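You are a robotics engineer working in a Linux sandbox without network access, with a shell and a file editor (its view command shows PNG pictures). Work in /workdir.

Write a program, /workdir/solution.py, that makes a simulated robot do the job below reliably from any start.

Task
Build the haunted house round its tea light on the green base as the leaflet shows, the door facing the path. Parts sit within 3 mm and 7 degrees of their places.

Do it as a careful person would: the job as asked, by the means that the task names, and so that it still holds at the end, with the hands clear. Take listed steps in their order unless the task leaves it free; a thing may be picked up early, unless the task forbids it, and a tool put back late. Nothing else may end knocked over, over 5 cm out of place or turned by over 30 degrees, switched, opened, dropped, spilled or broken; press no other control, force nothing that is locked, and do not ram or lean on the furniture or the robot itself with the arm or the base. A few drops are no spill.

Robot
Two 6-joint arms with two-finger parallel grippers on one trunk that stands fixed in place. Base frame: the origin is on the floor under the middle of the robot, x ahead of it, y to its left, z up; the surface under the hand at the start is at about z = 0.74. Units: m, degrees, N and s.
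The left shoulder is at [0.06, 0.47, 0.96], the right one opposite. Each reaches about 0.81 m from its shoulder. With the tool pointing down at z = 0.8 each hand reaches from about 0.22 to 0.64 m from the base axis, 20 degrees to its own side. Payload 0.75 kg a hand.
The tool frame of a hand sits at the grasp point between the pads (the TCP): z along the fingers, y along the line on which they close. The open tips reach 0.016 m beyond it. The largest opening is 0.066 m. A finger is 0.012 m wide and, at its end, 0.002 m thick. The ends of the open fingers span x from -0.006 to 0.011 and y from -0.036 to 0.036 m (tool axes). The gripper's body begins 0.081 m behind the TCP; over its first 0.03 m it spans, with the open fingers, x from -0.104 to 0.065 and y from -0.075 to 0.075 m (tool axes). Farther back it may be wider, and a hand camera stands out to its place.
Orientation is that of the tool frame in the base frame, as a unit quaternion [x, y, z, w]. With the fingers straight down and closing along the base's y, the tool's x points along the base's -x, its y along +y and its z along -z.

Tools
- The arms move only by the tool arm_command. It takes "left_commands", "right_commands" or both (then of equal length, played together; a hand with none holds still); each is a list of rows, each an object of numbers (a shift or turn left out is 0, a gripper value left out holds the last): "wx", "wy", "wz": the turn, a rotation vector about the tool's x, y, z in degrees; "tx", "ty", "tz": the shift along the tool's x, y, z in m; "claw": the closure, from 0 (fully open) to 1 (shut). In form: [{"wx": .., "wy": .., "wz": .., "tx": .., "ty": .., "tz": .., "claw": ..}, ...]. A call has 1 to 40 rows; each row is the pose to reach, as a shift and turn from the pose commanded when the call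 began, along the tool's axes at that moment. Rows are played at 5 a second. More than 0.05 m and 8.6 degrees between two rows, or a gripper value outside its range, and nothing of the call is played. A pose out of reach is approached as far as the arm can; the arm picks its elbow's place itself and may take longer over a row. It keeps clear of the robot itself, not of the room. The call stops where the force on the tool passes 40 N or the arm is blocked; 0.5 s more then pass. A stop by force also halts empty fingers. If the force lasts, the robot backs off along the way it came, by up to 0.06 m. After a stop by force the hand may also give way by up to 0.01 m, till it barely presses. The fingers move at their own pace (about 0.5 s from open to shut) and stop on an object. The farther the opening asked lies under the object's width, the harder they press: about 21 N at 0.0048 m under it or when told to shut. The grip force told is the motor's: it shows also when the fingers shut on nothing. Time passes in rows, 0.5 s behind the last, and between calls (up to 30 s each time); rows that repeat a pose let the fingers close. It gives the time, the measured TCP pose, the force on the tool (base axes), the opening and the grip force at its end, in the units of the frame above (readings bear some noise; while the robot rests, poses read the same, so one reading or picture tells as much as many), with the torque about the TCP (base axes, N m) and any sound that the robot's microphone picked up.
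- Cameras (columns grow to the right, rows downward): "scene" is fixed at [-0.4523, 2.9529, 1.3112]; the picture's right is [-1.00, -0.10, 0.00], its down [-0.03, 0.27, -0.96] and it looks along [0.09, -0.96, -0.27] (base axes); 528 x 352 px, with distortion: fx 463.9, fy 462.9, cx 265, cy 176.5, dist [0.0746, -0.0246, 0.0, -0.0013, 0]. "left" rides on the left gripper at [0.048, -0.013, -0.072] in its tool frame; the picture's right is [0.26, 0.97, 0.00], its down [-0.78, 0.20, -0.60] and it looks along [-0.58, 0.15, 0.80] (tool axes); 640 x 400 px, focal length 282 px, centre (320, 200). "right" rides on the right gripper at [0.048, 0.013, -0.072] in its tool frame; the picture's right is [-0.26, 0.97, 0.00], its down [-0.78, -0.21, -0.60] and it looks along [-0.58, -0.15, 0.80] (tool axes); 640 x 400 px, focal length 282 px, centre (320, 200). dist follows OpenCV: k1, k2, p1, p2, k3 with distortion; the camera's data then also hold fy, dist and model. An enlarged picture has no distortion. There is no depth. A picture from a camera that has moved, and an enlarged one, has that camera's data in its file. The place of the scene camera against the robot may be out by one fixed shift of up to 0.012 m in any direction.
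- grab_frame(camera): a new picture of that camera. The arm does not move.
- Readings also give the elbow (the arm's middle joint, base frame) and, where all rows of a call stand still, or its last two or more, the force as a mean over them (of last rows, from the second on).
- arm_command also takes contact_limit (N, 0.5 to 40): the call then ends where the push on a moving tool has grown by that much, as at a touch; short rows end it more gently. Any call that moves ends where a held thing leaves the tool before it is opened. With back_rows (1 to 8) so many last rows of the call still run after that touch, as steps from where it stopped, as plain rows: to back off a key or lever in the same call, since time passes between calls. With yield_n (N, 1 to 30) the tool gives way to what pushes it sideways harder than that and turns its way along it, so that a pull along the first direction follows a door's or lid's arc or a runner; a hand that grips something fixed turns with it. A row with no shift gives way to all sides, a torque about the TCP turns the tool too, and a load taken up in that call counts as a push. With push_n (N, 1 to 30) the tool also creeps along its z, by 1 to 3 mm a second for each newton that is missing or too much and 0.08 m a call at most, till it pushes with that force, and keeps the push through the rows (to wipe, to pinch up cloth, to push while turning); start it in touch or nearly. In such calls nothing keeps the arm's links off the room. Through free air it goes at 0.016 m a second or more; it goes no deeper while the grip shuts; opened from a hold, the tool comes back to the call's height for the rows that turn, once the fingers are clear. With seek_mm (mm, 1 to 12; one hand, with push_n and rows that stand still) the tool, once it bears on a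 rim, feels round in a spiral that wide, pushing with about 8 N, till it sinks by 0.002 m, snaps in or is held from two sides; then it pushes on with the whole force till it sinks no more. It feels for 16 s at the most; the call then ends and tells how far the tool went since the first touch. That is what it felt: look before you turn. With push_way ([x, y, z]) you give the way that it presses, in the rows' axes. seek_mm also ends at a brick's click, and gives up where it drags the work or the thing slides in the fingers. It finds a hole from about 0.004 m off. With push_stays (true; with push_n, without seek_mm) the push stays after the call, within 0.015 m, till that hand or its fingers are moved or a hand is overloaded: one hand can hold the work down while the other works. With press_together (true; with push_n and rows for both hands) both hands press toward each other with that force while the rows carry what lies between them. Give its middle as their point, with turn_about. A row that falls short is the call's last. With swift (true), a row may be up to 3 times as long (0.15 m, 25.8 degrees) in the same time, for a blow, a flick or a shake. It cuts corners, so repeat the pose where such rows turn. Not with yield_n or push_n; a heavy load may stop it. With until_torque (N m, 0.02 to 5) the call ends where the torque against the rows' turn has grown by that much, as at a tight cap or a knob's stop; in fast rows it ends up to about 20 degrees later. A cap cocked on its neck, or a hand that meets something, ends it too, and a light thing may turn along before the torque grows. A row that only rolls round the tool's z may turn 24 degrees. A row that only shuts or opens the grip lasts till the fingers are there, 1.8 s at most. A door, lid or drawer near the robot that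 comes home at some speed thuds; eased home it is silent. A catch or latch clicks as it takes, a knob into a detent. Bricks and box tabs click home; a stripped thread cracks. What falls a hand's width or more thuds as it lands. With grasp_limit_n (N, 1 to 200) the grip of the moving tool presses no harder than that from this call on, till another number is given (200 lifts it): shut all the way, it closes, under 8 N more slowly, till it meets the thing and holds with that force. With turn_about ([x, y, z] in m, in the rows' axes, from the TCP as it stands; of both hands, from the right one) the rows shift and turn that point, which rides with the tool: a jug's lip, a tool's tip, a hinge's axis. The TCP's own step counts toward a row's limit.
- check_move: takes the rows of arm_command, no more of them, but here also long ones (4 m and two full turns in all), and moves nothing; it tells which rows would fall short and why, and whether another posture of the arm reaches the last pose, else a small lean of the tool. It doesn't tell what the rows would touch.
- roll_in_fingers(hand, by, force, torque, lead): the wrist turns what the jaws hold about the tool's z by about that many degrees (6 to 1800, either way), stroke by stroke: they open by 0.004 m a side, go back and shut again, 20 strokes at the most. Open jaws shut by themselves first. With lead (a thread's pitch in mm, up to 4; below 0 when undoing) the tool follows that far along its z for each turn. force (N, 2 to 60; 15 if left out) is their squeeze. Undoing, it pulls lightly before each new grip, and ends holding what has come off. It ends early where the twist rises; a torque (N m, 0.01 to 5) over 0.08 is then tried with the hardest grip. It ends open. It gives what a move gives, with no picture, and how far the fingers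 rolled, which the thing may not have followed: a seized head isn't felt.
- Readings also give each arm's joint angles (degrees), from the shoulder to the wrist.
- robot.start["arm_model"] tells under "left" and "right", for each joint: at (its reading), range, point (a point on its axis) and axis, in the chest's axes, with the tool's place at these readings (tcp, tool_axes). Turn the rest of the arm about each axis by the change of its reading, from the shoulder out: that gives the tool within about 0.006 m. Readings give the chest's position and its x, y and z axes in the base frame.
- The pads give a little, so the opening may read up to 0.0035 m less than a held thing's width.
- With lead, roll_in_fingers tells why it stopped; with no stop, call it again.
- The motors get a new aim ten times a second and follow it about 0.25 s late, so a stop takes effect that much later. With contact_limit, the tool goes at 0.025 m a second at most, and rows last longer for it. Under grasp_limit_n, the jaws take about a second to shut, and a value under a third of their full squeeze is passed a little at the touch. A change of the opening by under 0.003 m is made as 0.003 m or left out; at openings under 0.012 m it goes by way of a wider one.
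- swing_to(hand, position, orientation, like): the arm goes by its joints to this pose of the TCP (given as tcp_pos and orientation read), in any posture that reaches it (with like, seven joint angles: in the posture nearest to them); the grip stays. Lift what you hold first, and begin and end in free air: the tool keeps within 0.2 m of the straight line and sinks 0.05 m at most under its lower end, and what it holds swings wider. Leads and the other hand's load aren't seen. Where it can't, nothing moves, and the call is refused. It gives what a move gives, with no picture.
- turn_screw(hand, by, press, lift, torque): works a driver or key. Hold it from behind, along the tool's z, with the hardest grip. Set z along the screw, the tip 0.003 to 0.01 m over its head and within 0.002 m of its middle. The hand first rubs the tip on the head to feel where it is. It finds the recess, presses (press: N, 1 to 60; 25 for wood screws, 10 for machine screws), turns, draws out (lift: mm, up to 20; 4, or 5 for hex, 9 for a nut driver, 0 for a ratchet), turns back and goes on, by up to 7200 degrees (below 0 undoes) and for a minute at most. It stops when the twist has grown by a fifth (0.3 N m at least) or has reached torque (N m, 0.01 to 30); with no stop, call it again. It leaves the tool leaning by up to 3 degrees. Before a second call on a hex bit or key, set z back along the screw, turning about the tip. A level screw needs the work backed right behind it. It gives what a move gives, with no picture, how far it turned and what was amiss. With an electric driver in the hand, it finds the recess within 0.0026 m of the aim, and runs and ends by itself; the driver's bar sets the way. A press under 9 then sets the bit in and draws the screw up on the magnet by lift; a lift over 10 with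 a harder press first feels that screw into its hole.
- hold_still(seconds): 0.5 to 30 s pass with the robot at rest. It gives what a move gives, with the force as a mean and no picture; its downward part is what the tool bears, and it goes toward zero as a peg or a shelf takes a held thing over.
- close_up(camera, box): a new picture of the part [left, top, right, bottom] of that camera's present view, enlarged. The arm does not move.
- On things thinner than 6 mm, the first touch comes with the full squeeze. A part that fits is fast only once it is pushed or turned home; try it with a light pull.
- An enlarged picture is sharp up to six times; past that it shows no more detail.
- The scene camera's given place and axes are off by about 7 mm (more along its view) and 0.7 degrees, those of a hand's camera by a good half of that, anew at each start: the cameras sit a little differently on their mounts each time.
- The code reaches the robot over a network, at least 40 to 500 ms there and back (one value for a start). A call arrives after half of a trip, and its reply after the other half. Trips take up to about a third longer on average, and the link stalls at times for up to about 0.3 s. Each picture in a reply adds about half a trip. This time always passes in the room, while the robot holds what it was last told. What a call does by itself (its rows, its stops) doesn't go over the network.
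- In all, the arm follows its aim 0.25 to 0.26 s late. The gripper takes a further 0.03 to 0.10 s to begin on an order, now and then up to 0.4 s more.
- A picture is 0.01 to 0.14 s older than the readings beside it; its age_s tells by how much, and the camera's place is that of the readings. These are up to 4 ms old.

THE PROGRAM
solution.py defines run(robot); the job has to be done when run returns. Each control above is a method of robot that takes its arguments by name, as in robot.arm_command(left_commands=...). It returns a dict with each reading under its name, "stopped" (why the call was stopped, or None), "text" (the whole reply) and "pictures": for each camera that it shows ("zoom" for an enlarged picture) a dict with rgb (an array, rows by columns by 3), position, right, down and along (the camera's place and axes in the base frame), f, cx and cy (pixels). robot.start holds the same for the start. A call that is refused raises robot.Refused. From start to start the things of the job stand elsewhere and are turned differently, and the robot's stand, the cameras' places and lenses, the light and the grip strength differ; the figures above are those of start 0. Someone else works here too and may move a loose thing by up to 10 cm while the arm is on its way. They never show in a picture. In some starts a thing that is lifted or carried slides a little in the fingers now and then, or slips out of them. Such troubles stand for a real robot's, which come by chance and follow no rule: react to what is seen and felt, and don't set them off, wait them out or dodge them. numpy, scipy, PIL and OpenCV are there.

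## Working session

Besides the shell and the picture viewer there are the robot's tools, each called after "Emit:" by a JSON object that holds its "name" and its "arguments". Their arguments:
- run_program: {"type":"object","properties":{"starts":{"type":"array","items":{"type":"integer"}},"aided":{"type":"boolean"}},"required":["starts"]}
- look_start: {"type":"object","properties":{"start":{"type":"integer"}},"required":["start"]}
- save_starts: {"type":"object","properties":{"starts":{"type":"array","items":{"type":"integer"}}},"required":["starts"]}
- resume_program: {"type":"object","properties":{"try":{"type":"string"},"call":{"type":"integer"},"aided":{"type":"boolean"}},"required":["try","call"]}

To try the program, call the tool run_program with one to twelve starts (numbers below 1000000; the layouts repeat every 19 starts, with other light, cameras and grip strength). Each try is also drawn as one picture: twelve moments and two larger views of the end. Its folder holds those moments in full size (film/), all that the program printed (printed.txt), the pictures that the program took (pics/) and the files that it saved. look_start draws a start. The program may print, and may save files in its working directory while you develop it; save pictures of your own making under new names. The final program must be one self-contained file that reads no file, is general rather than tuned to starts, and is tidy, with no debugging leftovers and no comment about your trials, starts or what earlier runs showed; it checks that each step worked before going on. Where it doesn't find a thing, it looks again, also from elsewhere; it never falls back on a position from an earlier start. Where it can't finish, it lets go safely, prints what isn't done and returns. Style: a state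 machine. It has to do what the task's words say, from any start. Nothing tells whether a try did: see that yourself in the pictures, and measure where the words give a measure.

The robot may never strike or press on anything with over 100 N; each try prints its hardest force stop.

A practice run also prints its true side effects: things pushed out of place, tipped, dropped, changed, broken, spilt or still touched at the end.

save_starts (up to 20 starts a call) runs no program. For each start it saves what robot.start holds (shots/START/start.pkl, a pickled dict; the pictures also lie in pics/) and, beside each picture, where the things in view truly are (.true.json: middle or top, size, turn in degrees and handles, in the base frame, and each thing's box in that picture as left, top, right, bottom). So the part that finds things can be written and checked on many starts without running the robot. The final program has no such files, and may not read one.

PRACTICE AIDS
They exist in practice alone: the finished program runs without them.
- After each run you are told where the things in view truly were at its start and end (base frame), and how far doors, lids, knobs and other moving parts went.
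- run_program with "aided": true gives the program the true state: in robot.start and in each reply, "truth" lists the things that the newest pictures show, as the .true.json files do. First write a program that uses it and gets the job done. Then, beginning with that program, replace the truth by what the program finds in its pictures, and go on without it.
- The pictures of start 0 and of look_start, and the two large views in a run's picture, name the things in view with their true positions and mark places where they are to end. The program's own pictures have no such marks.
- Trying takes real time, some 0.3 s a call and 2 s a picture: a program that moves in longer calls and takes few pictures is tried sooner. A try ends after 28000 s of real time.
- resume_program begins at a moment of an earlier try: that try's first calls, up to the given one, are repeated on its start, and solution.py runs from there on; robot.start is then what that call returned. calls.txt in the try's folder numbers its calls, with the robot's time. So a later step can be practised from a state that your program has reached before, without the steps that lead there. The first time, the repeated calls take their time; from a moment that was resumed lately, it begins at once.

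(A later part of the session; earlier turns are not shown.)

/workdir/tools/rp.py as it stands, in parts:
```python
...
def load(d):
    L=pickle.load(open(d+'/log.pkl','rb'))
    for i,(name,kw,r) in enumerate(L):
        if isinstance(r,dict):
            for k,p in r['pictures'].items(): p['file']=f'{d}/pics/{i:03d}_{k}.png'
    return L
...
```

```bash
cd /workdir && cat src/g_room.py src/h_plan.py
```

```text
from f_arm import *
#---
# ---------------------------------------------------------------- the room

class Thing:
    """A thing at a place on its parent: a holder, a part of the house, an arm, or else the room."""

    def __init__(self, kind, place=None, parent=None):
        self.kind, self.shape, self.place, self.parent = kind, kind.shape, place, parent
        self.berth = 8 * MM if kind is LEAFLET else 0
        self.lost = place is None
        self.seat = None

    @property
    def pose(self):
        return self.parent.pose @ self.place if self.parent else self.place

    @property
    def root(self):
        """The thing at the bottom of its stack."""
        return self.parent.root if isinstance(self.parent, Thing) else self

    def under(self, other):
        """Whether this is the other thing or bears it."""
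        return other is self or isinstance(other.parent, Thing) and self.under(other.parent)

    def put(self, pose, parent=None):
        self.parent, self.seat, self.lost = parent, None, False
        self.correct(pose)

    def correct(self, pose):
        self.place = inv(self.parent.pose) @ pose if self.parent else pose

    def settle(self, seat):
        self.place, self.parent, self.seat, self.lost = seat.spot, seat.support, seat, False
        return self

    def lose(self):
        self.put(self.pose)
        self.lost = True

    def points(self, most=40):
        balls = self.kind.balls
        return apply(self.pose, balls[np.linspace(0, len(balls) - 1, most).astype(int), :3])


class Seat:
    """Where a part is to go: a spot on a support, or on the table if that is None."""

    def __init__(self, kind, support, spot, entry=0.0):
        self.kind, self.support, self.spot, self.entry = kind, support, spot, entry

    @property
    def pose(self):
        return self.support.pose @ self.spot if self.support else self.spot


class Room:
    """What is known of the things, the arms and the table."""

    CELL = 5 * MM
    AXES = np.arange(0.15, 0.85, CELL), np.arange(-0.62, 0.62, CELL)

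    def __init__(self, arms):
        self.arms = arms
        self.things = [Thing(kind) for kind in (BASE, LEAFLET, WALL_RACK, POST_RACK, STOREY, ROOF, LIGHT, CHIMNEY, CHIMNEY)]
        self.base, self.leaflet = self.things[:2]
        self.slots = [Seat(kind, rack, place, 10 * MM) for rack in self.things for kind, place in RACKED.get(rack.kind, [])]
        self.things += [Thing(slot.kind).settle(slot) for slot in self.slots]
        self.steps = [[Seat(kind, self.every(support)[0], place, kind.entry) for kind, support, place in step]
                      for step in STEPS]
        self.cells = level(grid(*self.AXES), TABLE)
        self.bare = np.zeros([len(axis) for axis in self.AXES], bool)
        self.clutter = np.full(self.bare.shape, 0.025)          # how high unknown things may stand

    def every(self, kind):
        return [thing for thing in self.things if thing.kind is kind]

    def empty(self, seats):
        return [seat for seat in seats if all(thing.seat is not seat for thing in self.things)]

    def steps_left(self):
        return [self.empty(step) for step in self.steps if self.empty(step)]

    def spare(self, kind):
        """The things of this kind that aren't yet part of the house."""
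        return [thing for thing in self.every(kind) if not any(thing.seat in step for step in self.steps)]

    @contextlib.contextmanager
    def supposing(self):
        """Whatever is done to the things within is forgotten afterwards."""
        states = [dict(vars(thing)) for thing in self.things]
        yield
        for thing, state in zip(self.things, states):
            vars(thing).update(state)

    def other(self, arm):
        return self.arms[arm is self.arms[0]]

    def solids(self, without=()):
        return [thing for thing in self.things if not thing.root.lost and thing not in without]

    def stack(self, bottom, without=()):
        """A thing and all that it bears, but for the stacks of these others."""
        return [thing for thing in self.things if bottom.under(thing) and not thing.lost or thing is bottom
                if not any(other is not bottom and bottom.under(other) and other.under(thing) for other in without)]

    def whole(self, bottom, without=()):
        """The shape and the colours of such a stack."""
        shape, stack = Shape(), self.stack(bottom, without)
        for thing in stack:
            local = np.eye(4)
            step = thing
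            while step is not bottom:
                local, step = step.place @ local, step.parent
            shape.join(thing.shape, local)
        return shape, sorted({colour for thing in stack for colour in thing.kind.colours})

    def gaps(self, points, radii, bodies):
        """The least gap between each set of balls and the table or these bodies."""
        gap = points[..., 2] - TABLE - (radii > 0.01) * self.read(self.clutter, points)
        low, high = points.reshape(-1, 3).min(0) - 0.1, points.reshape(-1, 3).max(0) + 0.1
        for body in bodies:
            shape, pose = body.shape, body.pose
            middle = apply(pose, shape.middle)
            if norm(middle - np.clip(middle, low, high)) < shape.radius:
                gap = np.minimum(gap, shape.clearance(apply(inv(pose), points)) - body.berth)
        return (gap - radii).min(-1)

    def clearance(self, arm, postures):
        """How clear the arm is of all else; it keeps high and near while things are unknown."""
        points, radii = arm.chain.body(postures, arm.balls())
        gap = self.gaps(points, radii, self.solids([arm.load]) + [self.other(arm)])
        if any(thing.lost for thing in self.things):
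            gap = np.minimum(gap, (points[..., 2] - radii).min(-1) - TABLE - 0.09)
        if self.leaflet.lost:
            gap = np.minimum(gap, 0.6 - (points[..., 0] + radii).max(-1))
        return gap

    def places(self):
        """Points all over the table and the plates on it."""
        places = self.cells.copy()
        for plate in self.solids():
            if plate.kind in PLATES:
                places[plate.shape.clearance(apply(inv(plate.pose), places + 5 * MM * UP)) < 0, 2] += 14 * MM
        return places

    def chart(self, pictures):
        """Notes where these pictures show the table bare, or a known thing on it."""
        for picture in pictures:
            seen = picture.among([self.leaflet] * (not self.leaflet.lost)).sees(self.cells)
            self.bare.ravel()[seen] |= picture.shows(['table'], picture.project(self.cells[seen]))
        self.bare |= self.distances(self.solids([self.leaflet])) < 0.02
        self.clutter = np.where(self.leeway([]) < 0.025, 0.025, 0.002)

    def distances(self, things):
        """A map of how far the cells of the table are from these things."""
        covered = np.zeros(self.bare.shape, np.uint8)
        for thing in things:
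            cv2.fillConvexPoly(covered, cv2.convexHull(self.cell_of(apply(thing.pose, thing.shape.corners))[:, ::-1]), 1)
        return cv2.distanceTransform(1 - covered, cv2.DIST_L2, 5) * self.CELL

    def leeway(self, things):
        """The same, but also from all that isn't bare table."""
        bare = cv2.morphologyEx(self.bare.astype(np.uint8), cv2.MORPH_CLOSE, np.ones((5, 5)))
        bare[[0, -1]] = bare[:, [0, -1]] = 0
        return np.minimum(cv2.distanceTransform(bare, cv2.DIST_L2, 5) * self.CELL, self.distances(things))

    def cell_of(self, points):
        cells = (points[..., :2] - [axis[0] for axis in self.AXES]) / self.CELL
        return np.clip(cells.round(), 0, np.subtract(self.bare.shape, 1)).astype(np.int32)

    def read(self, chart, points):
        cells = self.cell_of(points)
        return chart[cells[..., 0], cells[..., 1]]
from g_room import *
#---
# ---------------------------------------------------------------- planning

SAFE = 0.022                                    # the least gap on a free way
HOPEFUL = 6.0                                   # the cost of a move from which no way on is known
RISES = np.array([[0], [0.02], [0.06]])         # heights at which a way in from above is checked


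def strain(merit):
    """The cost of a merit, which is 1 at best and 0 at the limit of what can be done."""
    return np.where(merit > 0, (1 - np.minimum(merit, 1)) ** 2, np.inf)


def stretch(arm, tools, rises=RISES):
    """The cost for an arm of taking these tool frames and of rising from them."""
    merit = np.min([ease(arm.chain.joints(raised(tools, rise[0]))) for rise in rises], 0)
    return strain(merit) + 0.1 * (lean_of(tools @ frame(DOWN)) / (45 * DEG)) ** 2


class Move:
    """A way to bring a thing to a seat; the thing's frame is to be turned by `turn` first."""

    def __init__(self, cost=np.inf, arm=None, thing=None, seat=None, turn=None, grip=None, width=0.0, slack=0.0):
        self.cost, self.arm, self.thing, self.seat = cost, arm, thing, seat
        self.turn, self.grip, self.width, self.opening = turn, grip, width, min(width + slack, WIDEST)

    @property
    def pick(self):
        return self.thing.pose @ self.turn @ self.grip

    def __bool__(self):
        return bool(self.cost < np.inf)

    def __lt__(self, other):
        return self.cost < other.cost


class Planner:
    LOOSE, TIGHT = 11 * MM, 5 * MM              # how much wider than a thing the fingers open

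    def __init__(self, room):
        self.room = room
        self.chance = np.random.default_rng(0)

    # ---- grips

    def tightness(self, tools, openings, bodies, held=None, wanted=True):
        """The cost of the open hand's nearness to these bodies; the held one it may just miss."""
        cost = np.full(tools.shape[:-2], np.inf)
        for opening in np.unique(openings):
            some = np.broadcast_to((openings == opening) & wanted, cost.shape)
            if some.any():
                balls = hand_balls(min(opening, WIDEST))
                points = apply(raised(tools[some], RISES), balls[:, :3])
                merit = self.room.gaps(points, balls[:, 3], bodies) / (6 * MM)
                if held:
                    own = held.shape.clearance(apply(inv(held.pose), points)) - balls[:, 3]
                    merit = np.minimum(merit, own.min(-1) / (1.5 * MM))
                cost[some] = strain(merit.min(0))
        return cost

    def picks(self, thing, slack, without=()):
        """The grips for each of a thing's like turns, and what they cost each arm."""
        kind, bodies = thing.kind, self.room.solids([thing, *without])
        plain = thing.pose @ kind.turns[:, None] @ kind.grips
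        tools = above(plain, apply(thing.pose, thing.shape.corners)[:, 2].min() + 2 * MM)
        lifted = strain(1 - (tools - plain)[..., 2, 3] / (10 * MM))
        costs = np.array([stretch(arm, tools) for arm in self.room.arms]) + lifted + kind.costs
        costs += self.tightness(tools, kind.widths + slack, bodies, thing, costs.min(0) < np.inf)
        return thing, slack, inv(thing.pose @ kind.turns)[:, None] @ tools, costs + 0.4 * (slack < self.LOOSE)

    def best_move(self, picks, seat):
        """The best way to fill the seat by one of these picks."""
        kind, best = seat.kind, Move()
        tools = above(seat.pose @ kind.grips, TABLE + 2 * MM)
        reach = np.array([stretch(arm, tools, np.r_[RISES, [[seat.entry + 0.04]]]) for arm in self.room.arms])
        for thing, slack, grips, costs in picks:
            costs = costs + reach[:, None]
            costs += self.tightness(tools, kind.widths + slack, self.room.solids([thing]), Thing(kind, seat.pose),
                                    costs.min((0, 1)) < best.cost)
            a, k, g = np.unravel_index(costs.argmin(), costs.shape)
            best = min(best, Move(costs[a, k, g], self.room.arms[a], thing, seat, kind.turns[k], grips[k, g],
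                                  kind.widths[g], slack))
        return best

    def direct_moves(self, seats, things=None):
        """The best move for each of these seats."""
        moves = [Move()] * len(seats)
        for slack in (self.LOOSE, self.TIGHT):
            for kind in dict.fromkeys(seat.kind for seat, move in zip(seats, moves) if move.cost > 0.7):
                picks = [self.picks(thing, slack) for thing in things or self.room.spare(kind)]
                moves = [min(move, self.best_move(picks, seat)) if seat.kind is kind else move
                         for seat, move in zip(seats, moves)]
        return moves

    def next_move(self, seats):
        """The move for that one of the seats which is hardest to fill."""
        return max(filter(None, self.direct_moves(seats)), default=Move())

    def clearings(self, thing, kept_free=()):
        """Points of bare table that have room for a thing, well away from these others."""
        room, cells, found = self.room, self.room.cells, []
        free = np.minimum(room.leeway(room.solids([thing])), room.distances(kept_free) - 0.02).ravel() - thing.shape.radius
        for side in SIDES:
            awkward = np.abs(norm(cells[:, :2] - SHOULDER[side][:2]) - 0.42)
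            score = 4 * np.minimum(free, 0.04) - np.maximum(awkward, 0.05) - 0.15 * norm(cells - thing.pose[:3, 3])
            score[free < 0.01] = -np.inf
            for _ in range(2):
                if score.max() > -np.inf:
                    found.append(cells[score.argmax()])
                    score[norm(cells - found[-1]) < 0.08] = -np.inf
        return found

    def move_aside(self, thing, kept_free):
        """The move that sets a thing down out of the way of these others."""
        yaws = yaw_of(thing.pose) + np.radians([0, -30, 30])
        seats = [Seat(thing.kind, None, frame(rz(yaw), at)) for at in self.clearings(thing, kept_free) for yaw in yaws]
        return min(self.direct_moves(seats, [thing]), default=Move())

    def stops(self, thing):
        """Seats for setting a part down a while: in its holder, or on the table, where tall ones lie."""
        room, kind = self.room, thing.kind
        rests = [rest for rest in kind.rests if apply(rest, kind.shape.corners)[:, 2].max() < 0.04 or kind is STOREY]
        return [slot for slot in room.empty(room.slots) if slot.kind is kind] + [
            Seat(kind, None, frame(rz(yaw), at) @ rest)
            for at in self.clearings(thing) for rest in rests for yaw in np.radians(np.arange(0, 360, 45))]

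    def detour(self, seats):
        """The move that sets a part down so that it can be taken anew."""
        room, best = self.room, Move()
        for thing in dict.fromkeys(thing for seat in seats for thing in room.spare(seat.kind)):
            moves = sorted(filter(None, self.direct_moves(self.stops(thing), [thing])))
            for move in moves[::len(moves) // 16 + 1]:
                with room.supposing():
                    thing.settle(move.seat)
                    onward = min(self.direct_moves([seat for seat in seats if seat.kind is thing.kind], [thing]))
                move.cost += min(onward.cost, HOPEFUL + lean_of(move.seat.pose))
                best = min(best, move)
        return best

    def onward(self, arm, seats, slack):
        """The best way to bring what the arm holds to one of these seats."""
        thing, best = arm.load, Move()
        grips, balls = inv(thing.place @ thing.kind.turns), hand_balls(min(arm.opening + slack, WIDEST))
        for seat in seats:
            if seat.kind is thing.kind:
                tools = raised(seat.pose @ grips, np.r_[RISES, [[seat.entry + 0.04]]])
                gaps = self.room.gaps(apply(tools, balls[:, :3]), balls[:, 3], self.room.solids([thing]))
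                costs = strain(ease(arm.chain.joints(tools)).min(0) + 0.05) + strain(gaps.min(0) / (6 * MM) + 0.4)
                costs += 0.3 * (np.arange(len(grips)) > 0)
                k = costs.argmin()
                best = min(best, Move(costs[k], arm, thing, seat, thing.kind.turns[k], grips[k], arm.opening, slack))
        return best

    # ---- the building site

    def building_costs(self, sites):
        """About how hard it would be to finish the house with the base at each of these sites."""
        room, total = self.room, np.zeros(len(sites))
        house, frames = [room.base], {BASE: np.eye(4)}
        for step in room.steps:
            taken, built = [thing for thing in room.things if thing.kind in frames], list(house)
            for seat in step:
                frames[seat.kind] = frames[seat.support.kind] @ seat.spot
                house.append(Thing(seat.kind, room.base.pose @ frames[seat.kind]))
            picks = {kind: [self.picks(thing, self.LOOSE, taken)[3].min(1) for thing in room.spare(kind)]
                     for kind in {seat.kind for seat in step}}
            for seat in room.empty(step):
                kind, place = seat.kind, frames[seat.support.kind] @ seat.spot
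                part = Thing(kind, room.base.pose @ place)
                costs = np.array(picks[kind]) + self.tightness(part.pose @ kind.grips, kind.widths + self.LOOSE, built, part)
                best = np.full((len(costs), len(sites)), 3.0)
                for a, arm in enumerate(room.arms):
                    some = costs[:, a].min(0) < 2
                    reach = stretch(arm, sites[:, None] @ (place @ kind.grips[some]), RISES[::2])
                    best = np.minimum(best, (costs[:, a][:, None, some] + reach).min(-1, initial=3))
                total += (best ** 1.5).mean(0)
        return total

    def slides(self):
        """Ways to slide the base, the most promising first: the effort, its poses, and what lies in the way."""
        room, here = self.room, self.room.base.pose
        now = np.r_[here[:2, 3], yaw_of(here)]
        goals = grid(np.arange(0.28, 0.58, 0.02), np.arange(-0.1, 0.2, 0.02), now[2] + np.radians(np.arange(-120, 121, 15)))
        ways = np.linspace(now, np.r_[[now], goals], 12, axis=1)
        ways = frame(rz(ways[..., 2]), ways * [1, 1, 0] + TABLE * UP)
        corners = level(rect(186, 146), 0) * MM
        rim = np.concatenate([np.linspace(a, b, 14, False) for a, b in zip(corners, np.roll(corners, 1, 0))])

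        def gaps(chart):
            gap = room.read(chart, apply(ways, rim)).min(-1)
            return gap[:, -1], gap.min(1) >= np.minimum(0.014, gap[:, 0] - 2 * MM)

        others = [thing for thing in room.solids([room.base]) if thing.parent is None]
        loose = [thing for thing in others if len(thing.kind.grips)]
        gap, free = gaps(room.leeway([thing for thing in others if thing not in loose]))
        ways, gap = ways[free], gap[free]
        blocked = np.array([~gaps(room.distances([thing]))[1] for thing in loose]).reshape(len(loose), len(ways))
        moved = untwist(inv(ways[:, 0]) @ ways[:, -1])
        effort = 2 * norm(moved[:, :3]) + 0.12 * norm(moved[:, 3:])
        effort += 0.3 * (effort > MM) + 0.3 * blocked.sum(0) + 0.3 * strain(gap / 0.035 + 0.01)
        cost = effort + self.building_costs(ways[:, -1])
        while cost.min() < np.inf:
            k = cost.argmin()
            yield effort[k], ways[k], [thing for thing, row in zip(loose, blocked) if row[k]]
            apart = untwist(inv(ways[k, -1]) @ ways[:, -1])
            cost[(norm(apart[:, :3]) < 0.035) & (norm(apart[:, 3:]) < 20 * DEG)] = np.inf

    def slide_move(self, way):
        """The best hold on the base for sliding it through these poses."""
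        room, tools = self.room, way[[0, 4, 8, -1], None] @ BASE.grips
        costs = np.array([stretch(arm, tools).max(0) for arm in room.arms]) + BASE.costs
        house = [thing for thing in room.stack(room.base) if thing is not room.base]
        for bodies, some in ((room.solids([room.base, *house]), tools), (house, tools[:1])):
            costs += self.tightness(some, BASE.widths + self.TIGHT, bodies, None, costs.min(0) < np.inf).max(0)
        a, g = np.unravel_index(costs.argmin(), costs.shape)
        move = Move(costs[a, g], room.arms[a], room.base, Seat(BASE, None, way[-1]), np.eye(4), BASE.grips[g],
                    BASE.widths[g], self.TIGHT)
        move.way = way
        return move

    def rehearse(self, way, blockers):
        """The moves that clear this way and slide the base along it, and the cost of all from there on."""
        room, moves, cost = self.room, [], 0.0
        with room.supposing():
            for thing in blockers + [room.base] * (not np.allclose(way[0], way[-1])):
                moves.append(self.slide_move(way) if thing is room.base else
                             self.move_aside(thing, [Thing(BASE, pose) for pose in way]))
                if moves[-1]:
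                    thing.settle(moves[-1].seat)
            while all(moves) and room.steps_left():
                seats = room.steps_left()[0]
                move = self.next_move(seats)
                cost += min(move.cost, 3) ** 1.5
                (move.thing if move else room.spare(seats[0].kind)[0]).settle(move.seat if move else seats[0])
        return moves, cost + sum(move.cost for move in moves)

    def arrangement(self):
        """The moves that bring the base to the best site for building."""
        best, rehearsed = (np.inf, []), 0
        for effort, way, blockers in itertools.islice(self.slides(), 60):
            moves, cost = self.rehearse(way, blockers)
            best = min(best, (effort + cost, moves), key=lambda pair: pair[0])
            rehearsed += cost < np.inf
            if rehearsed >= np.clip(best[0] - 1.5, 1, 6):
                break
        return best[1]

    # ---- ways

    def way_up(self, arm, posture, gap=SAFE, least=0.0):
        """Postures straight up from this one, at least that far, till the arm is that clear."""
        heights = np.arange(0, 0.2, 0.01)
        postures = arm.chain.joints(raised(arm.chain.tool(posture), heights))
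        postures = postures[:max(np.cumprod(ease(postures) > min(ease(posture), 0) - 0.15).sum(), 1)]
        clearance = self.room.clearance(arm, postures)
        enough = (clearance >= gap) & (heights[:len(postures)] >= least)
        return postures[:1 + (enough.argmax() if enough.any() else (clearance + 0.02 * heights[:len(postures)]).argmax())]

    def route(self, arm, start, goal):
        """The postures through which a free way leads from start to goal."""
        needed = min(SAFE, self.room.clearance(arm, np.array([start, goal])).min()) - 4 * MM
        lift = np.array([0, -8 * DEG, 0, 0, 0, 0])
        routes = [[start + a * lift, goal + b * lift] for a, b in sorted(grid(range(4), range(4)).tolist(), key=sum)]
        for _ in range(60):
            via = (start + goal) / 2 + self.chance.normal(size=6) * np.radians([20, 10, 20, 30, 25, 30]) + 3 * lift
            routes.append([start + lift, via, goal + lift])
        for vias in routes:
            corners = np.array([start, *vias, goal])
            dense = [np.linspace(a, b, int(np.abs(b - a).max() / (2.5 * DEG)) + 2) for a, b in zip(corners, corners[1:])]
            if (ease(np.array(vias)).min() > min(ease(start), ease(goal), 0) - 0.1
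                    and self.room.clearance(arm, np.concatenate(dense)).min() >= needed):
                return corners[1:]
        raise Trouble(f'the {arm.side} arm finds no free way')

    def rise(self, arm, least=0.0):
        up = self.way_up(arm, arm.q, SAFE, least)[1:]
        if len(up):
            arm.travel(up, 0.015)

    def go(self, arm, goal):
        """Moves the arm up out of a tight place, over to the goal, and down into it."""
        if np.abs(goal - arm.q).max() > 0.5 * DEG:
            self.rise(arm)
            down = self.way_up(arm, goal)[::-1]
            arm.travel(self.route(arm, arm.q, down[0]))
            if len(down) > 1:
                arm.travel(down[1:], 0.015)

    # ---- lookouts

    def lookout(self, arm, points, distances, without=(), worker=None, used=()):
        """How well these points can be seen at best, and the posture for it. It shuns the eye
        points `used` and the other arm's postures `worker`, the last of which may block the view."""
        room, other, middle = self.room, self.room.other(arm), points.mean(0)
        postures = np.r_[[arm.q], arm.chain.lookouts(middle, distances, (25, 38, 52, 68))]
        effort = 0.1 * np.abs(postures - arm.q).max(1) + 0.1 * (np.arange(len(postures)) > 0)
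        tried = np.unique(np.r_[np.argsort(effort)[:80], self.chance.permutation(len(postures))[:240]])
        clear = room.clearance(arm, postures[tried]) > np.where(tried > 0, SAFE + 0.01, SAFE - 0.01)
        blocker = other.shape, other.pose
        if worker is not None:
            theirs, their_radii = other.chain.body(worker, hand_balls(WIDEST)[:20])
            mine, my_radii = arm.chain.body(postures[tried], hand_balls(WIDEST)[[0, 5, 10, 12, 15, 16, 17, 20, 21]])
            apart = cdist(mine.reshape(-1, 3), theirs.reshape(-1, 3)) - np.tile(their_radii, len(worker))
            clear &= (apart.min(1).reshape(len(tried), -1) - my_radii).min(1) > 0.11
            blocker = other.shape_at(worker[-1]), other.chain.tool(worker[-1])
        best = -np.inf, None
        for k in sorted(tried[clear], key=lambda k: effort[k]):
            view = arm.view(postures[k])
            bonus = -effort[k] - 2 * max(norm(view.eye - middle) - distances[1], 0)
            bonus -= sum(max(1 - norm(view.eye - eye) / 0.18, 0) for eye in used)
            if 1 + bonus > best[0]:
                view = view.among(room.solids(without))
                view.blockers.append(blocker)
                best = max(best, (view.sees(points).mean() + bonus, postures[k]), key=lambda pair: pair[0])
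        return best

    def watch(self, move, used=()):
        """Takes the idle arm out of the other's way, to where it sees the seat."""
        arm, idle = move.arm, self.room.other(move.arm)
        ends = arm.chain.joints(raised(np.array([move.pick, move.seat.pose @ move.grip]), np.array([[0.1], [0.02]])))
        worker = np.r_[np.linspace(*ends[0], 6), ends[1]]
        points = Thing(move.thing.kind, raised(move.seat.pose, move.seat.entry)).points(24)
        points[::2] += 0.03 * UP
        _, posture = self.lookout(idle, points, (0.3, 0.38, 0.46), [move.thing], worker, used)
        self.go(idle, overviews(idle)[0] if posture is None else posture)

    def hover(self, move):
        """The posture over a pick from which the hand's own camera sees the thing best."""
        arm, points = move.arm, move.thing.points()
        starts = arm.chain.joints(move.pick @ shift(np.outer([0, -0.025, -0.05], UP)))
        postures = [self.way_up(arm, q, least=0.02)[-1] for k, q in enumerate(starts) if k == 0 or ease(q) > 0]
        return max(postures, key=lambda q: round(arm.view(q).sees(points).mean(), 1))


def overviews(arm):
    """Postures high over the table's near edge from which an arm sees its half of the table."""
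    eyes = np.array([(0.16, 0.40, 0.42), (0.42, 0.42, 0.39), (0.26, 0.20, 0.36), (0.18, 0.12, 0.42)])
    aims = np.array([(0.42, 0.36, 0), (0.50, 0.08, 0), (0.68, 0.10, 0.05), (0.42, 0.04, 0)])
    return arm.chain.looking(*(points * [1, OUTWARD[arm.side], 1] + TABLE * UP for points in (eyes, aims)))
```

```bash
cd /workdir && cat src/i_scout.py src/z_record.py tools/t13.py tools/armsim.py
```

```text
from h_plan import *
#---
# ---------------------------------------------------------------- finding things

class Scout:
    """Finds the things and keeps the room's knowledge of them true."""

    SURE = 5.5                                  # the worth of a fit that needs no closer look

    def __init__(self, room, planner):
        self.room, self.planner = room, planner
        self.refuted = []

    def look(self, arm, points=None, border=0.0):
        return arm.picture(points, border).among([self.room.other(arm)])

    def fit(self, things, pictures, covs, doubt):
        """Fits these things together, each with what it bears."""
        room, fits = self.room, []
        for thing, cov in zip(things, covs):
            others = room.solids(room.stack(thing, things))
            fits.append(Fit([picture.among(others) for picture in pictures], room.whole(thing, things)[0], thing.pose, cov))
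        return fit_edges(fits, doubt)

    def refit(self, thing, picture):
        """Corrects the pose of a thing that stands about where it is thought to; tells if it does."""
        fit, = self.fit([thing], [picture], [level_spread(thing.pose, 4, 4, 0.7, 0.4)], 3 * MM)
        if not fit.good:
            poses = shift(thing.pose[:3, 3]) @ frame(rz(np.radians(np.arange(-45, 46, 7.5))) @ thing.pose[:3, :3])
            fit = find(fit.pictures[0], fit.shape, self.room.whole(thing)[1], poses, 0.02, (10, 10, 0.7, 0.4))
        if fit.good:
            thing.put(fit.pose)
        return fit.good

    # ---- lost things

    def match(self, picture, thing, at, rests, window, doubts=(30, 10, 1, 0.5)):
        """The best fit of a thing that lies near this point in one of these ways."""
        kind, (shape, colours) = thing.kind, self.room.whole(thing)
        yaws = np.radians(np.arange(-120, -59, 10) if kind is LEAFLET else np.arange(0, 360, 12))
        poses = [frame(rz(yaw), at) @ rest for rest in rests
                 for yaw in yaws[:len(yaws) if lean_of(rest) > DEG else len(yaws) // len(kind.turns) + 1]]
        return find(picture, shape, colours, poses, window, doubts)

    def candidates(self, thing, pictures):
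        """Fits of a lost thing in wide pictures, the best first."""
        room, (shape, colours), found = self.room, self.room.whole(thing), []
        views, places = [picture.among(room.solids()) for picture in pictures], room.places()
        solids = [other for other in room.solids() if other.kind not in PLATES or other.kind.colours[0] in colours]
        fits = [self.match(view, thing, at, thing.kind.rests, 0.5 * shape.radius)
                for picture, view in zip(pictures, views) for at in picture.among(solids).hints(shape, colours, places)]
        for fit in sorted(fits, key=lambda fit: -fit.worth):
            known = [other.pose for other in found] + [pose for kind, pose in self.refuted if kind is thing.kind]
            if len(found) < 5 and all(norm(pose[:3, 3] - fit.pose[:3, 3]) > 0.012 for pose in known):
                views.sort(key=lambda view: view is not fit.pictures[0])
                found += fit_edges([Fit(list(views), shape, fit.pose, level_spread(fit.pose, 5, 5, 1, 0.5))], 3 * MM)
        return sorted(found, key=lambda fit: -fit.worth)

    def close_look(self, points, without, used=()):
        """An enlarged picture of these points by the arm that is best placed for it."""
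        options = [(*self.planner.lookout(arm, points, (0.22, 0.32, 0.42), without, None, used), arm)
                   for arm in self.room.arms if not arm.load]
        _, posture, arm = max(options, key=lambda option: option[0])
        if posture is not None:
            self.planner.go(arm, posture)
        return self.look(arm, points, 0.025)

    def confirm(self, thing, pose):
        """Looks closely whether the thing lies there, and how."""
        room, kind = self.room, thing.kind
        thing.put(pose)
        stack, middle = room.stack(thing), apply(pose, kind.shape.middle)
        at = np.r_[middle[:2], apply(pose, kind.shape.corners)[:, 2].min()]
        view = self.close_look(thing.points(), stack).among(room.solids(stack))
        fits = [self.match(view, thing, at, [rest], 0.02) for rest in kind.rests]
        fit = max(fits, key=lambda fit: fit.worth + 0.3 * (fit is fits[0]))
        thing.put(fit.pose)
        if not (fit.good and fit.worth > 2 and fit.tint(room.whole(thing)[1]) > 0.45):
            self.refuted.append((kind, pose))
            thing.lose()

    def seek(self, thing, pictures):
        """Looks for a lost thing in these pictures, and then closely at what resembles it."""
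        for fit in self.candidates(thing, pictures)[:2]:
            if thing.lost and fit.worth > self.SURE:
                thing.put(fit.pose)
            elif thing.lost and fit.worth > -1 and fit.tint(self.room.whole(thing)[1]) > 0.35:
                self.confirm(thing, fit.pose)

    def sweep(self, near):
        """Yields wide pictures from ever new places: first round this point, then all over the table."""
        arms, used = self.room.arms, []
        yield [self.look(arm) for arm in arms]
        for point in [near] * 2 + list(level(grid((0.35, 0.58), (0, -0.3, 0.3)), TABLE)) + [near] * 2:
            patch, pictures = level(circle(0.07, *point[:2], 12), TABLE + 0.016), []
            for arm in arms:
                merit, posture = self.planner.lookout(arm, patch, (0.22, 0.3, 0.4), used=used)
                if merit > 0:
                    self.planner.go(arm, posture)
                    pictures.append(self.look(arm))
                    used = used[-5:] + [pictures[-1].eye]
            yield pictures

    # ---- calibration

    def study(self, calibration, picture):
        """Adds the base as this picture shows it to the calibration; tells whether it agrees."""
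        base = self.room.base
        poses = base.pose @ frame(rz(np.radians([0, -4, 4, -8, 8])))
        fit = find(picture, BASE.shape, BASE.colours, poses, 0.04, (20, 4, 20, 4))
        agrees = fit.share > 0.85 and fit.count > 100 and calibration.add(picture, fit)
        if agrees:
            base.put(calibration.base)
        return agrees

    def calibrate(self, calibration, arm):
        """Views the base from the postures that tell the most about the arm's errors."""
        room, used, wanted = self.room, [], 5
        while wanted and len(used) < 9:
            corners = apply(room.base.pose, BASE.shape.corners)
            postures = arm.chain.lookouts(corners.mean(0), (0.27, 0.33, 0.4, 0.48), (40, 52, 64, 78))
            postures = postures[room.clearance(arm, postures) > 0.05]
            posture = max(postures, key=lambda q: calibration.worth(arm.side, q) - 0.5 * np.abs(q - arm.q).max()
                          - 9 * any(np.abs(q - other).max() < 25 * DEG for other in used))
            used.append(posture)
            self.planner.go(arm, posture)
            wanted -= self.study(calibration, self.look(arm, corners, 0.03))
        self.planner.go(arm, overviews(arm)[0])
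        return wanted == 0

    # ---- parts in the hand and in the house

    def sight(self, move):
        """Measures the held part and its seat's support together; tells whether each was seen."""
        arm, thing, support = move.arm, move.thing, move.seat.support
        things = [thing] + [support] * bool(support)
        points = np.vstack([each.points() for each in things])
        pictures = [self.look(arm), self.look(self.room.other(arm), points, 0.012)]
        pad = adjoint(inv(thing.place) @ shift(PAD))
        covs = [pad @ spread((3, 1, 3), (2, 5, 2)) @ pad.T] + [level_spread(each.pose, 3, 2, 0.7, 0.4) for each in things[1:]]
        fits = self.fit(things, pictures, covs, 2.5 * MM)
        if fits[0].share < 0.75:
            thing.put(self.slid(fits[0], arm.pose @ shift(PAD), covs[0]).pose, arm)
        if support and not fits[1].good:
            self.refit(support.root, pictures[1])
        if min(fit.share for fit in fits) < 0.75:
            fits = self.fit(things, pictures, covs, 2 * MM)
        for each, fit in zip(things, fits):
            if fit.good:
                each.correct(fit.pose)
        return fits[0].good, fits[-1].good or not support

    def slid(self, fit, pad, cov):
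        """The best fit of a held part that may have slid and turned between the pads."""
        best = fit
        for x, z, turn in grid((0, -4 * MM, 4 * MM), (0, 4 * MM, 9 * MM), np.radians([0, -9, 9, -20, 20])):
            pose = pad @ frame(ry(turn), (x, 0, z)) @ inv(pad) @ fit.expected
            if best.share < 0.8:
                best = max(best, *fit_edges([Fit(fit.pictures, fit.shape, pose, cov)], 3 * MM), key=lambda fit: fit.worth)
        return best

    def gauge(self, parts, pictures):
        """For each of these parts of the house: whether it is seen, its pose, and whether it sits well."""
        things = list(dict.fromkeys([part.parent for part in parts] + parts))
        covs = [spread(3, 3) if thing in parts else level_spread(thing.pose, 3, 2, 0.7, 0.4) for thing in things]
        fits = dict(zip(things, self.fit(things, pictures, covs, 2.5 * MM)))
        found = []
        for part in parts:
            fit, below = fits[part], fits[part.parent]
            middle = shift(part.shape.middle)
            off = untwist(inv((below if below.good else part.parent).pose @ part.seat.spot @ middle) @ fit.pose @ middle)
            found.append((fit.good, fit.pose, norm(off[:3]) < 2.5 * MM and norm(off[3:]) < 6 * DEG))
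        return found
#---
import pickle as _pickle, traceback as _tb, time as _time
_run = run
_T = []
class _Recorder:
    def __init__(self, robot):
        self.robot, self.Refused, self.start = robot, robot.Refused, robot.start
        self.log = [('start', {}, self.strip(robot.start))]
    def strip(self, r):
        r = dict(r); r['pictures'] = {k: {a: b for a, b in p.items() if a != 'rgb'} for k, p in (r.get('pictures') or {}).items()}
        return r
    def __getattr__(self, name):
        def call(**kw):
            try: r = getattr(self.robot, name)(**kw)
            except self.Refused as e:
                self.log.append((name, kw, str(e))); _note('REFUSED ' + str(e)[:200]); raise
            self.log.append((name, kw, self.strip(r)))
            if r.get('stopped'): _note('STOPPED ' + str(r['stopped'])[:200])
            return r
        return call
def _note(text):
    _T.append(f'{len(_REC.log) - 1:4d} {text}')
def _v(a, k=1000, n=1): return '[' + ' '.join(f'{x * k:.{n}f}' for x in a) + ']'
def _wrap(cls, name, after=None, before=None):
    plain = getattr(cls, name)
    def wrapped(self, *a, **k):
        memo = before(self, *a, **k) if before else None
        out = plain(self, *a, **k)
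        if after: after(self, out, memo, *a, **k)
        return out
    setattr(cls, name, wrapped)
def _state(name):
    def before(self):
        m = self.move
        t = next((r['time_s'] for _, _, r in _REC.log[::-1] if isinstance(r, dict) and 'time_s' in r), 0)
        _note(f'== {name} t={t:.0f} cpu={_time.process_time():.0f}' + (f' {m.thing.kind.name} {m.arm.side} cost {m.cost:.2f} tilt {lean_of(m.seat.pose @ m.grip @ frame(DOWN)) / DEG:.0f} w {m.width * 1000:.0f}+{(m.opening - m.width) * 1000:.0f} at {_v(m.thing.pose[:3, 3])} {yaw_of(m.thing.pose) / DEG:.0f} to {_v(m.seat.pose[:3, 3])}' if name == 'approach' else '') + (f' width {m.arm.width * 1000:.1f}' if name in ('carry', 'drag', 'aim') else ''))
    _wrap(Builder, name, before=before)
for _n in 'survey find_base calibrate search choose approach grasp drag carry aim insert release check inspect recover give_up park report'.split(): _state(_n)
def _f(fit): 
    d = untwist(inv(fit.expected) @ fit.pose)
    return f's{fit.share:.2f} n{fit.count} d{_v(d[:3])}{_v(d[3:], 1 / DEG)}'
_wrap(Builder, 'setback', before=lambda s, r, st: _note(f'SETBACK {r}'))
_wrap(Scout, 'fit', lambda s, out, m, things, *a: [_note(f'   fit {t.kind.name}: {_f(f)}') for t, f in zip(things, out)])
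_wrap(Scout, 'refit', lambda s, out, m, t, p: _note(f'   refit {t.kind.name} {out} {_v(t.pose[:3, 3])} {yaw_of(t.pose) / DEG:.1f} lean {lean_of(t.pose) / DEG:.1f}'))
_wrap(Scout, 'study', lambda s, out, m, c, p: _note(f'   study {p.side} {out}'))
_wrap(Scout, 'slid', lambda s, out, m, *a: _note(f'   slid {_f(out)}'))
_wrap(Scout, 'gauge', lambda s, out, m, parts, p: _note('   gauge ' + ' '.join(f'{int(a)}{int(c)}' for a, b, c in out)))
_wrap(Scout, 'candidates', lambda s, out, m, t, p: _note(f'   cand {t.kind.name} ' + ' | '.join(f'{_v(f.pose[:3, 3], n=0)} l{lean_of(f.pose) / DEG:.0f} s{f.share:.2f} w{f.worth:.1f} t{f.tint(s.room.whole(t)[1]):.2f}' for f in out[:3])))
_wrap(Scout, 'confirm', lambda s, out, m, t, p: _note(f'   confirm {t.kind.name} {not t.lost} {_v(t.pose[:3, 3])} {yaw_of(t.pose) / DEG:.0f} l{lean_of(t.pose) / DEG:.0f}'))
_wrap(Scout, 'match', lambda s, out, m, p, t, at, rests, w, *a: w == 0.02 and _note(f'      match l{lean_of(out.pose) / DEG:.0f} s{out.share:.2f} n{out.count} w{out.worth:.1f} t{out.tint(s.room.whole(t)[1]):.2f}'))
_TIP = {}
def _homed(s, out, m, tip, goal, within):
    _TIP[s.side] = tip, goal
    _note(f'   homed {_v(apply(s.pose, tip) - goal, n=2)} in {len(_REC.log) - m}')
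_wrap(Arm, 'home_in', _homed, lambda s, *a: (_TIP.pop(s.side, None), len(_REC.log))[1])
_wrap(Arm, 'push', lambda s, out, m, way, rows: s.side in _TIP and _note(f'   push {_v(way)} -> {_v(apply(s.pose, _TIP[s.side][0]) - _TIP[s.side][1], n=2)}'))
def run(robot):
    global _REC
    _REC = rec = _Recorder(robot)
    try: _run(rec)
    except Exception: print(_tb.format_exc()[-900:]); _note(_tb.format_exc())
    finally:
        if type(robot).__name__ != 'Replay':
            _pickle.dump(rec.log, open('log.pkl', 'wb')); open('trace.txt', 'w').write('\n'.join(_T) + '\n')
from armsim import *
PAR=dict(wz=.4,noise=1,s0=.3,reg=.005)
def shift_for(self, tip, goal):
    best = goal - apply(self.pose, tip)
    aimed = self.plain.joints(shift(best) @ self.aim)
    tool, points, axes = self.plain.links(aimed)
    per_shift = np.linalg.solve(motion(shift(tool[:3, 3]), points, axes), np.eye(6)[:, :3]).T
    offset, near, heading = aimed - best @ per_shift, np.clip(self.q, *(aimed + self.lag)), rz(aimed[0]).T
    tool, points, axes = self.chain.links(near)
    at = apply(tool, tip)
    for span in ((7,3,26,15,5,35),(.8,.9,1,7,7,7)):
        ways = best + MM * grid(*[np.linspace(-a, a, n) for a,n in zip(span[:3],span[3:])]) @ heading
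        strays = PAR['noise']*np.sqrt((PAR['s0'] * MM + 0.3 * np.minimum(norm(ways), 6 * MM)) * MM)
        q = offset + (ways + strays[:, None] * (np.array([[1,1,1],[1,-1,-1],[-1,1,-1],[-1,-1,1]])/1.73 @ heading)[:, None]) @ per_shift
        miss = at + (np.clip(self.q, q + self.lag[0], q + self.lag[1]) - near) @ np.cross(axes, at - points) - goal
        best = ways[((miss ** 2 @ [1, 1, PAR['wz']]).mean(0) + PAR['reg'] * MM * norm(ways)).argmin()]
    return best
Arm.shift_for=shift_for
def careful(step,within,lim,ro=0,frac=.55):
    def proc(a,tip,goal):
        d=rz(a.q[0])@[ro,0,1]
        for _ in range(25):
            m=apply(a.pose,tip)-goal; h=m[2]
            if h<-1.2*MM: break
            z=min(h-step*MM,frac*h,12*MM)
            if norm(m[:2])>within*MM and h>-.5*MM: z=max(z,min(h,lim*MM))
            a.slide(tip,goal+(z*d if z>0 else z*UP))
    return proc
if __name__=='__main__':
  M.GAIN=.5; B=dict(PAR)
  if sys.argv[1]=='a':
    for p in((1.3,.8,1.5),(1.3,.8,1.5,.25),(1.3,.6,2),(1.8,.6,2),(1.3,.8,1.5,0,.7)): score(str(p),careful(*p),200)
  else:
    for k,v in(('noise',.6),('noise',1.4),('wz',.15),('wz',1),('reg',.02)): PAR.update(B); PAR[k]=v; score(f'{k} {v}',careful(1.3,.8,1.5),200)
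"""a stochastic model of the arm for tuning the fine moves"""
from rp import *
import f_arm as M
from f_arm import *
ST=pickle.load(open('/workdir/shots/0/start.pkl','rb'))
class Fake:
    start=ST
    def __init__(s,rng,side='right'):
        s.rng,s.side,s.c=rng,side,Chain(side); s.n=np.zeros(3); s.r=np.zeros(3); s.calls=0; s.path=[]
        mid=np.radians([0,1.4,.35,0,0,0]); half=np.radians([.14,1.05,.41,.15,.21,.16])*rng.uniform(.8,1.25,6); s.E=np.array([mid-half,mid+half])
    def reply(s):
        T=s.c.tool(s.q); T=T@twist(s.rng.normal(size=6)*np.r_[[.12*MM]*3,[.045*DEG]*3]); j=np.zeros(7); j[Arm.READ]=np.degrees(s.q).round(1)
        return {s.side+'_orientation':Rotation.from_matrix(T[:3,:3]).as_quat().round(3),s.side+'_tcp_pos':T[:3,3].round(4),s.side+'_joint angles':j,s.side+'_width':0.016,'stopped':None}
    def swing_to(s,position,orientation,**k):
        s.aim=frame(Rotation.from_quat(orientation).as_matrix(),position); s.q=s.c.joints(s.aim)+s.E.mean(0); return s.reply()
    def arm_command(s,**k):
        V=np.array([[w[a] for a in('tx','ty','tz','wx','wy','wz')] for w in k[s.side+'_commands']])*np.r_[1,1,1,DEG,DEG,DEG]; s.calls+=1
        base=s.aim; P=np.zeros(6)
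        for v in V:
            n=4; d=norm((v-P)[:3])/n; dr=norm((v-P)[3:])/n
            for T in base@twist(np.linspace(P,v,n+1)[1:]):
                a=np.exp(-d/.010); s.n=a*s.n+np.sqrt(1-a*a)*.8*MM*s.rng.normal(size=3)
                a=np.exp(-dr/(.5*DEG)); s.r=a*s.r+np.sqrt(1-a*a)*.22*DEG*s.rng.normal(size=3)
                j=s.c.joints(shift(s.n)@T@twist(np.r_[0,0,0,s.r])); s.q=np.clip(s.q,j+s.E[0],j+s.E[1]); s.path.append(s.q)
            P=v
        s.aim=base@twist(V[-1]); s.q=s.q+0.04*np.clip(j+s.E.mean(0)-s.q,-.5*DEG,.5*DEG); s.path.append(s.q)
        return s.reply()
def trial(seed,proc):
    rng=np.random.default_rng(seed); R=Fake(rng); a=Arm(R,'right',Calibration())
    while 1:
        az=rng.uniform(.6,1.3); r=rng.uniform(.42,.62); goal=np.r_[SHOULDER['right'][:2]+r*np.array([np.cos(az),np.sin(az)]),rng.choice([.754,.754,.754,.82,.87,.9])]
        L=rng.uniform(.01,.06); Rr=rz(rng.uniform(0,6.3))@ry(rng.choice([0,10,20,30])*DEG)@DOWN; T=frame(Rr,goal+L*UP); tip=apply(inv(T),goal)
        if ease(a.chain.joints(raised(T,np.array([0,.04])))).min()>.5: break
    a.swing(a.chain.joints(raised(T,.06))); a.travel(a.chain.joints(raised(T,np.array([.03])))+rng.normal(size=6)*.004); R.calls=0
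    a.travel(a.chain.joints(raised(T,np.array([.024,.014]))),.008); R.path=[]
    proc(a,tip,goal)
    P=apply(R.c.tool(np.array(R.path)),tip[None])[:,0]-goal; k=np.argmax(P[:,2]<0); w=P[k-1,2]/(P[k-1,2]-P[k,2]); X=P[k-1]+w*(P[k]-P[k-1])
    return np.r_[X[:2]*1000,P[-1]*1000,R.calls]
def score(name,proc,n=150):
    X=np.array([trial(s,proc) for s in range(n)]); e=np.abs(X[:,:2]).max(1)
    print(name,'cross rms %.2f  >1.0 %.3f >1.3 %.3f max %.1f | end rms %.2f z %.1f+-%.1f | calls %.1f max %d'%(np.sqrt((X[:,:2]**2).mean()),(e>1).mean(),(e>1.3).mean(),e.max(),np.sqrt((X[:,2:4]**2).mean()),X[:,4].mean(),X[:,4].std(),X[:,5].mean(),X[:,5].max()),flush=True)
def old(a,tip,goal): a.home_in(tip,goal+2.5*MM*UP,.45*MM); a.push(-.016*UP,6)
def stepwise(hover,within,step):
    def proc(a,tip,goal):
        a.home_in(tip,goal+hover*MM*UP,within*MM)
        for _ in range(6):
            h=apply(a.pose,tip)[2]-goal[2]
            if h<-1.2*MM: break
            a.slide(tip,goal+(h-step*MM)*UP)
    return proc
if __name__=='__main__':
    score('old',old)
    for p in((2,.6,1.5),(2,.6,3),(1.5,.7,2),(2,1,1.5)): score(str(p),stepwise(*p))
```

```bash
cd /workdir && cat tools/rp.py tools/replay.py tools/t15.py; ls runs/020_start22 runs/020_start22/pics | head -40; ls runs/020_start22/pics | wc -l
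```

```text
"""offline helpers: recorded runs, overlays"""
import sys,pickle,glob,json,os,cv2,re
sys.path.insert(0,'/workdir/src')
import numpy as np
from PIL import Image
np.set_printoptions(precision=2,suppress=True,linewidth=200)
def rundir(n): return glob.glob(f'/workdir/runs/{n:03d}_*')[0] if isinstance(n,int) else n
def runs(k): return sorted(glob.glob(f'/workdir/runs/{k:03d}_*'),key=lambda d:int(d.split('start')[1]))
def load(d):
    L=pickle.load(open(d+'/log.pkl','rb'))
    for i,(name,kw,r) in enumerate(L):
        if isinstance(r,dict):
            for k,p in r['pictures'].items(): p['file']=f'{d}/pics/{i:03d}_{k}.png'
    return L
def withrgb(r):
    r=dict(r); r['pictures']={k:dict(p,rgb=np.array(Image.open(p['file']).convert('RGB'))) for k,p in r['pictures'].items()}; return r
class End(BaseException): pass
class Replay:
    class Refused(Exception): pass
    def __init__(s,d,until=10**9): s.L=load(d); s.start=withrgb(s.L[0][2]); s.i=0; s.until=until
    def __getattr__(s,name):
        def call(**kw):
            s.i+=1
            if s.i>=len(s.L) or s.i>s.until: raise End('end')
            n,k,r=s.L[s.i]
            if n!=name: raise End(f'diverged at {s.i}: {n} vs {name}')
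            if isinstance(r,str): raise s.Refused(r)
            return withrgb(r)
        return call
def pictures(d,M,cal=None):
    """all pictures of a run as M.Picture"""
    R=Replay(d); cal=cal or M.Calibration(); arms={s:M.Arm(R,s,cal) for s in M.SIDES}; out=[]
    for i,(n,kw,r) in enumerate(R.L):
        if not i or isinstance(r,str): continue
        if n in('grab_frame','close_up'):
            a=arms[kw['camera']]; a.opening=a.width
            class One:
                def grab_frame(s,camera): return {'pictures':{camera:list(withrgb(r)['pictures'].values())[0]}}
            a.robot=One(); p=a.picture(); p.call=i; p.zoom=n=='close_up'; out.append(p)
        else:
            for s,a in arms.items():
                if s+'_tcp_pos' in r: a.note(r)
    return out
def sheet(ims,cols,out='/workdir/pics/a.png',sc=1):
    ims=[cv2.resize(i,None,fx=sc,fy=sc,interpolation=cv2.INTER_AREA) if sc!=1 else i for i in ims]
    H=max(i.shape[0] for i in ims);W=max(i.shape[1] for i in ims)
    S=np.zeros((H*((len(ims)+cols-1)//cols),W*cols,3),np.uint8)
    for k,i in enumerate(ims): S[H*(k//cols):H*(k//cols)+i.shape[0],W*(k%cols):W*(k%cols)+i.shape[1]]=i
    if os.path.exists(out): os.remove(out)
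    Image.fromarray(S).save(out)
def overlay(P,items,text='',spacing=3,im=None):
    from a_geo import apply
    im=(P.rgb if im is None else im).copy(); cols=[(255,0,255),(0,255,255),(255,255,0),(255,80,0),(0,120,255)]
    for i,(sh,T) in enumerate(items):
        pts,n,o=P.edge_points(sh,T,spacing)
        for u,v in P.project(apply(T,pts)): im[int(round(v)),int(round(u))]=cols[i%5]
    im=np.ascontiguousarray(im[::-1,::-1]); cv2.putText(im,text,(4,16),0,0.55,(0,255,0),2); return im
def loadpic(f):
    p=json.load(open(f[:-4]+'.json')); p={k:(np.array(v) if isinstance(v,list) else v) for k,v in p.items()}
    p['rgb']=np.array(Image.open(f).convert('RGB')); return p
def pictures0(d,M,cal=None):
    """from the picture files alone (open fingers)"""
    n=int(d.split('start')[1]); st=pickle.load(open(f'/workdir/shots/{n}/start.pkl','rb'))
    class R: start=st
    cal=cal or M.Calibration(); arms={s:M.Arm(R,s,cal) for s in M.SIDES}; out=[]; side='left'
    for f in sorted(glob.glob(d+'/pics/*.png')):
        i,k=os.path.basename(f)[:-4].split('_')
        if i=='000': continue
        if k!='zoom': side=k
        p=loadpic(f); u,_,vt=np.linalg.svd(np.c_[p['right'],p['down'],p['along']])
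        q=M.Chain(side).joints(M.frame(u@vt,p['position']-arms[side].skew)@M.inv(M.MOUNT[side]))
        P=M.Picture(p,side,q,cal.chains[side].tool(q),cal.chains[side].mount,M.finger_shape(0.066),arms[side].white); arms[side].white=P.white; P.call=int(i); P.zoom=k=='zoom'; out.append(P)
    return out
def pics19(n,M):
    cal=M.Calibration(); e,B=pickle.load(open('/workdir/tools/cal19.pkl','rb'))[n]; cal.adopt(e,B,None)
    return pictures0(f'/workdir/runs/019_start{n}',M,cal),cal
def truth(n):
    out=[]
    for f in sorted(glob.glob(f'/workdir/shots/{n%19}/pics/*.true.json')):
        for x in json.load(open(f))['things']:
            if not any(x['name']==y['name'] and x['centre']==y['centre'] for y in out): out.append(x)
    return out
"""replay(d, until) with the run's own solution.py; returns the module"""
from rp import *
import importlib.util
def module(d):
    spec=importlib.util.spec_from_file_location('sol',d+'/solution.py'); S=importlib.util.module_from_spec(spec); sys.modules['sol']=S; spec.loader.exec_module(S); return S
def replay(S,d,until=10**9):
    R=Replay(d,until); init=S.Builder.__init__
    def keep(s,r): init(s,r); S.B=s
    S.Builder.__init__=keep
    try: S.run(R)
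    except End as e: print('replay',e,R.i)
    return S.B
from replay import *
d=sys.argv[1]; S=module(d); plain=S.Planner.route; DEG=S.DEG
def route(s,arm,start,goal):
    try: return plain(s,arm,start,goal)
    except S.Trouble:
        room=s.room; Q=np.linspace(start,goal,9)
        def who(q):
            P,r=arm.chain.body(q[None],arm.balls()); g={(b.kind.name if hasattr(b,'kind') else 'ARM'):room.gaps(P,r,[b])[0] for b in room.solids([arm.load])+[room.other(arm)]}
            k=min(g,key=g.get); return '%s %.0f'%(k,g[k]*1000)
        import traceback
        print(len(S._REC.log)-1,arm.side,[f.name for f in traceback.extract_stack() if f.name not in('wrapped',)][-4:-1],'load',arm.load and arm.load.kind.name,'start',start/DEG,'goal',goal/DEG,'ease',S.ease(start),S.ease(goal),'\n   ',[who(q) for q in Q],'z',arm.chain.tool(start)[:3,3],arm.chain.tool(goal)[:3,3],'other',room.other(arm).pose[:3,3]); raise
S.Planner.route=route
replay(S,d)
runs/020_start22:
calls.txt
film
film.png
log.pkl
pics
printed.txt
solution.py
trace.txt

runs/020_start22/pics:
000_left.json
000_left.png
000_right.json
000_right.png
000_scene.json
000_scene.png
005_left.json
005_left.png
007_left.json
007_left.png
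010_left.json
010_left.png
012_left.json
012_left.png
015_right.json
015_right.png
017_right.json
017_right.png
020_right.json
020_right.png
022_right.json
022_right.png
025_zoom.json
025_zoom.png
027_zoom.json
027_zoom.png
031_zoom.json
031_zoom.png
035_zoom.json
256
```

```bash
cd /workdir/tools && head -30 ../runs/020_start22/calls.txt | cut -c1-150; python -c "
from rp import *
L=pickle.load(open('../runs/020_start22/log.pkl','rb'))
print(len(L))
for i,(n,k,r) in enumerate(L[:30]): print(i,n,list(r['pictures']) if isinstance(r,dict) else r)
print(sum(len(r['pictures']) for n,k,r in L if isinstance(r,dict)))
"; ls ../runs/020_start22/pics/*.png | wc -l; tail -3 ../runs/020_start22/calls.txt | cut -c1-150
```

```text
1 1.9 s swing_to
2 4.1 s swing_to
3 7.0 s arm_command
4 7.2 s grab_frame
5 9.5 s arm_command
6 9.8 s grab_frame
7 13.2 s arm_command
8 13.4 s grab_frame
9 16.9 s arm_command
10 17.1 s grab_frame
11 20.2 s arm_command
12 20.4 s grab_frame
13 22.7 s arm_command
14 22.9 s grab_frame
15 26.4 s arm_command
16 26.6 s grab_frame
17 30.1 s arm_command
18 30.3 s grab_frame
19 41.0 s arm_command
20 41.2 s close_up
21 43.7 s arm_command
22 43.9 s close_up
23 53.0 s arm_command
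24 58.0 s arm_command
25 58.2 s close_up
26 66.1 s arm_command
27 66.3 s close_up
28 71.3 s arm_command
29 71.5 s close_up
30 77.8 s arm_command
750
0 start ['scene', 'right', 'left']
1 swing_to []
2 swing_to []
3 arm_command []
4 grab_frame ['left']
5 arm_command []
6 grab_frame ['left']
7 arm_command []
8 grab_frame ['left']
9 arm_command []
10 grab_frame ['left']
11 arm_command []
12 grab_frame ['right']
13 arm_command []
14 grab_frame ['right']
15 arm_command []
16 grab_frame ['right']
17 arm_command []
18 grab_frame ['right']
19 arm_command []
20 close_up ['zoom']
21 arm_command []
22 close_up ['zoom']
23 arm_command []
24 arm_command []
25 close_up ['zoom']
26 arm_command []
27 close_up ['zoom']
28 arm_command []
29 close_up ['zoom']
128
128
747 1303.5 s arm_command
748 1307.6 s arm_command
749 1312.3 s arm_command
```

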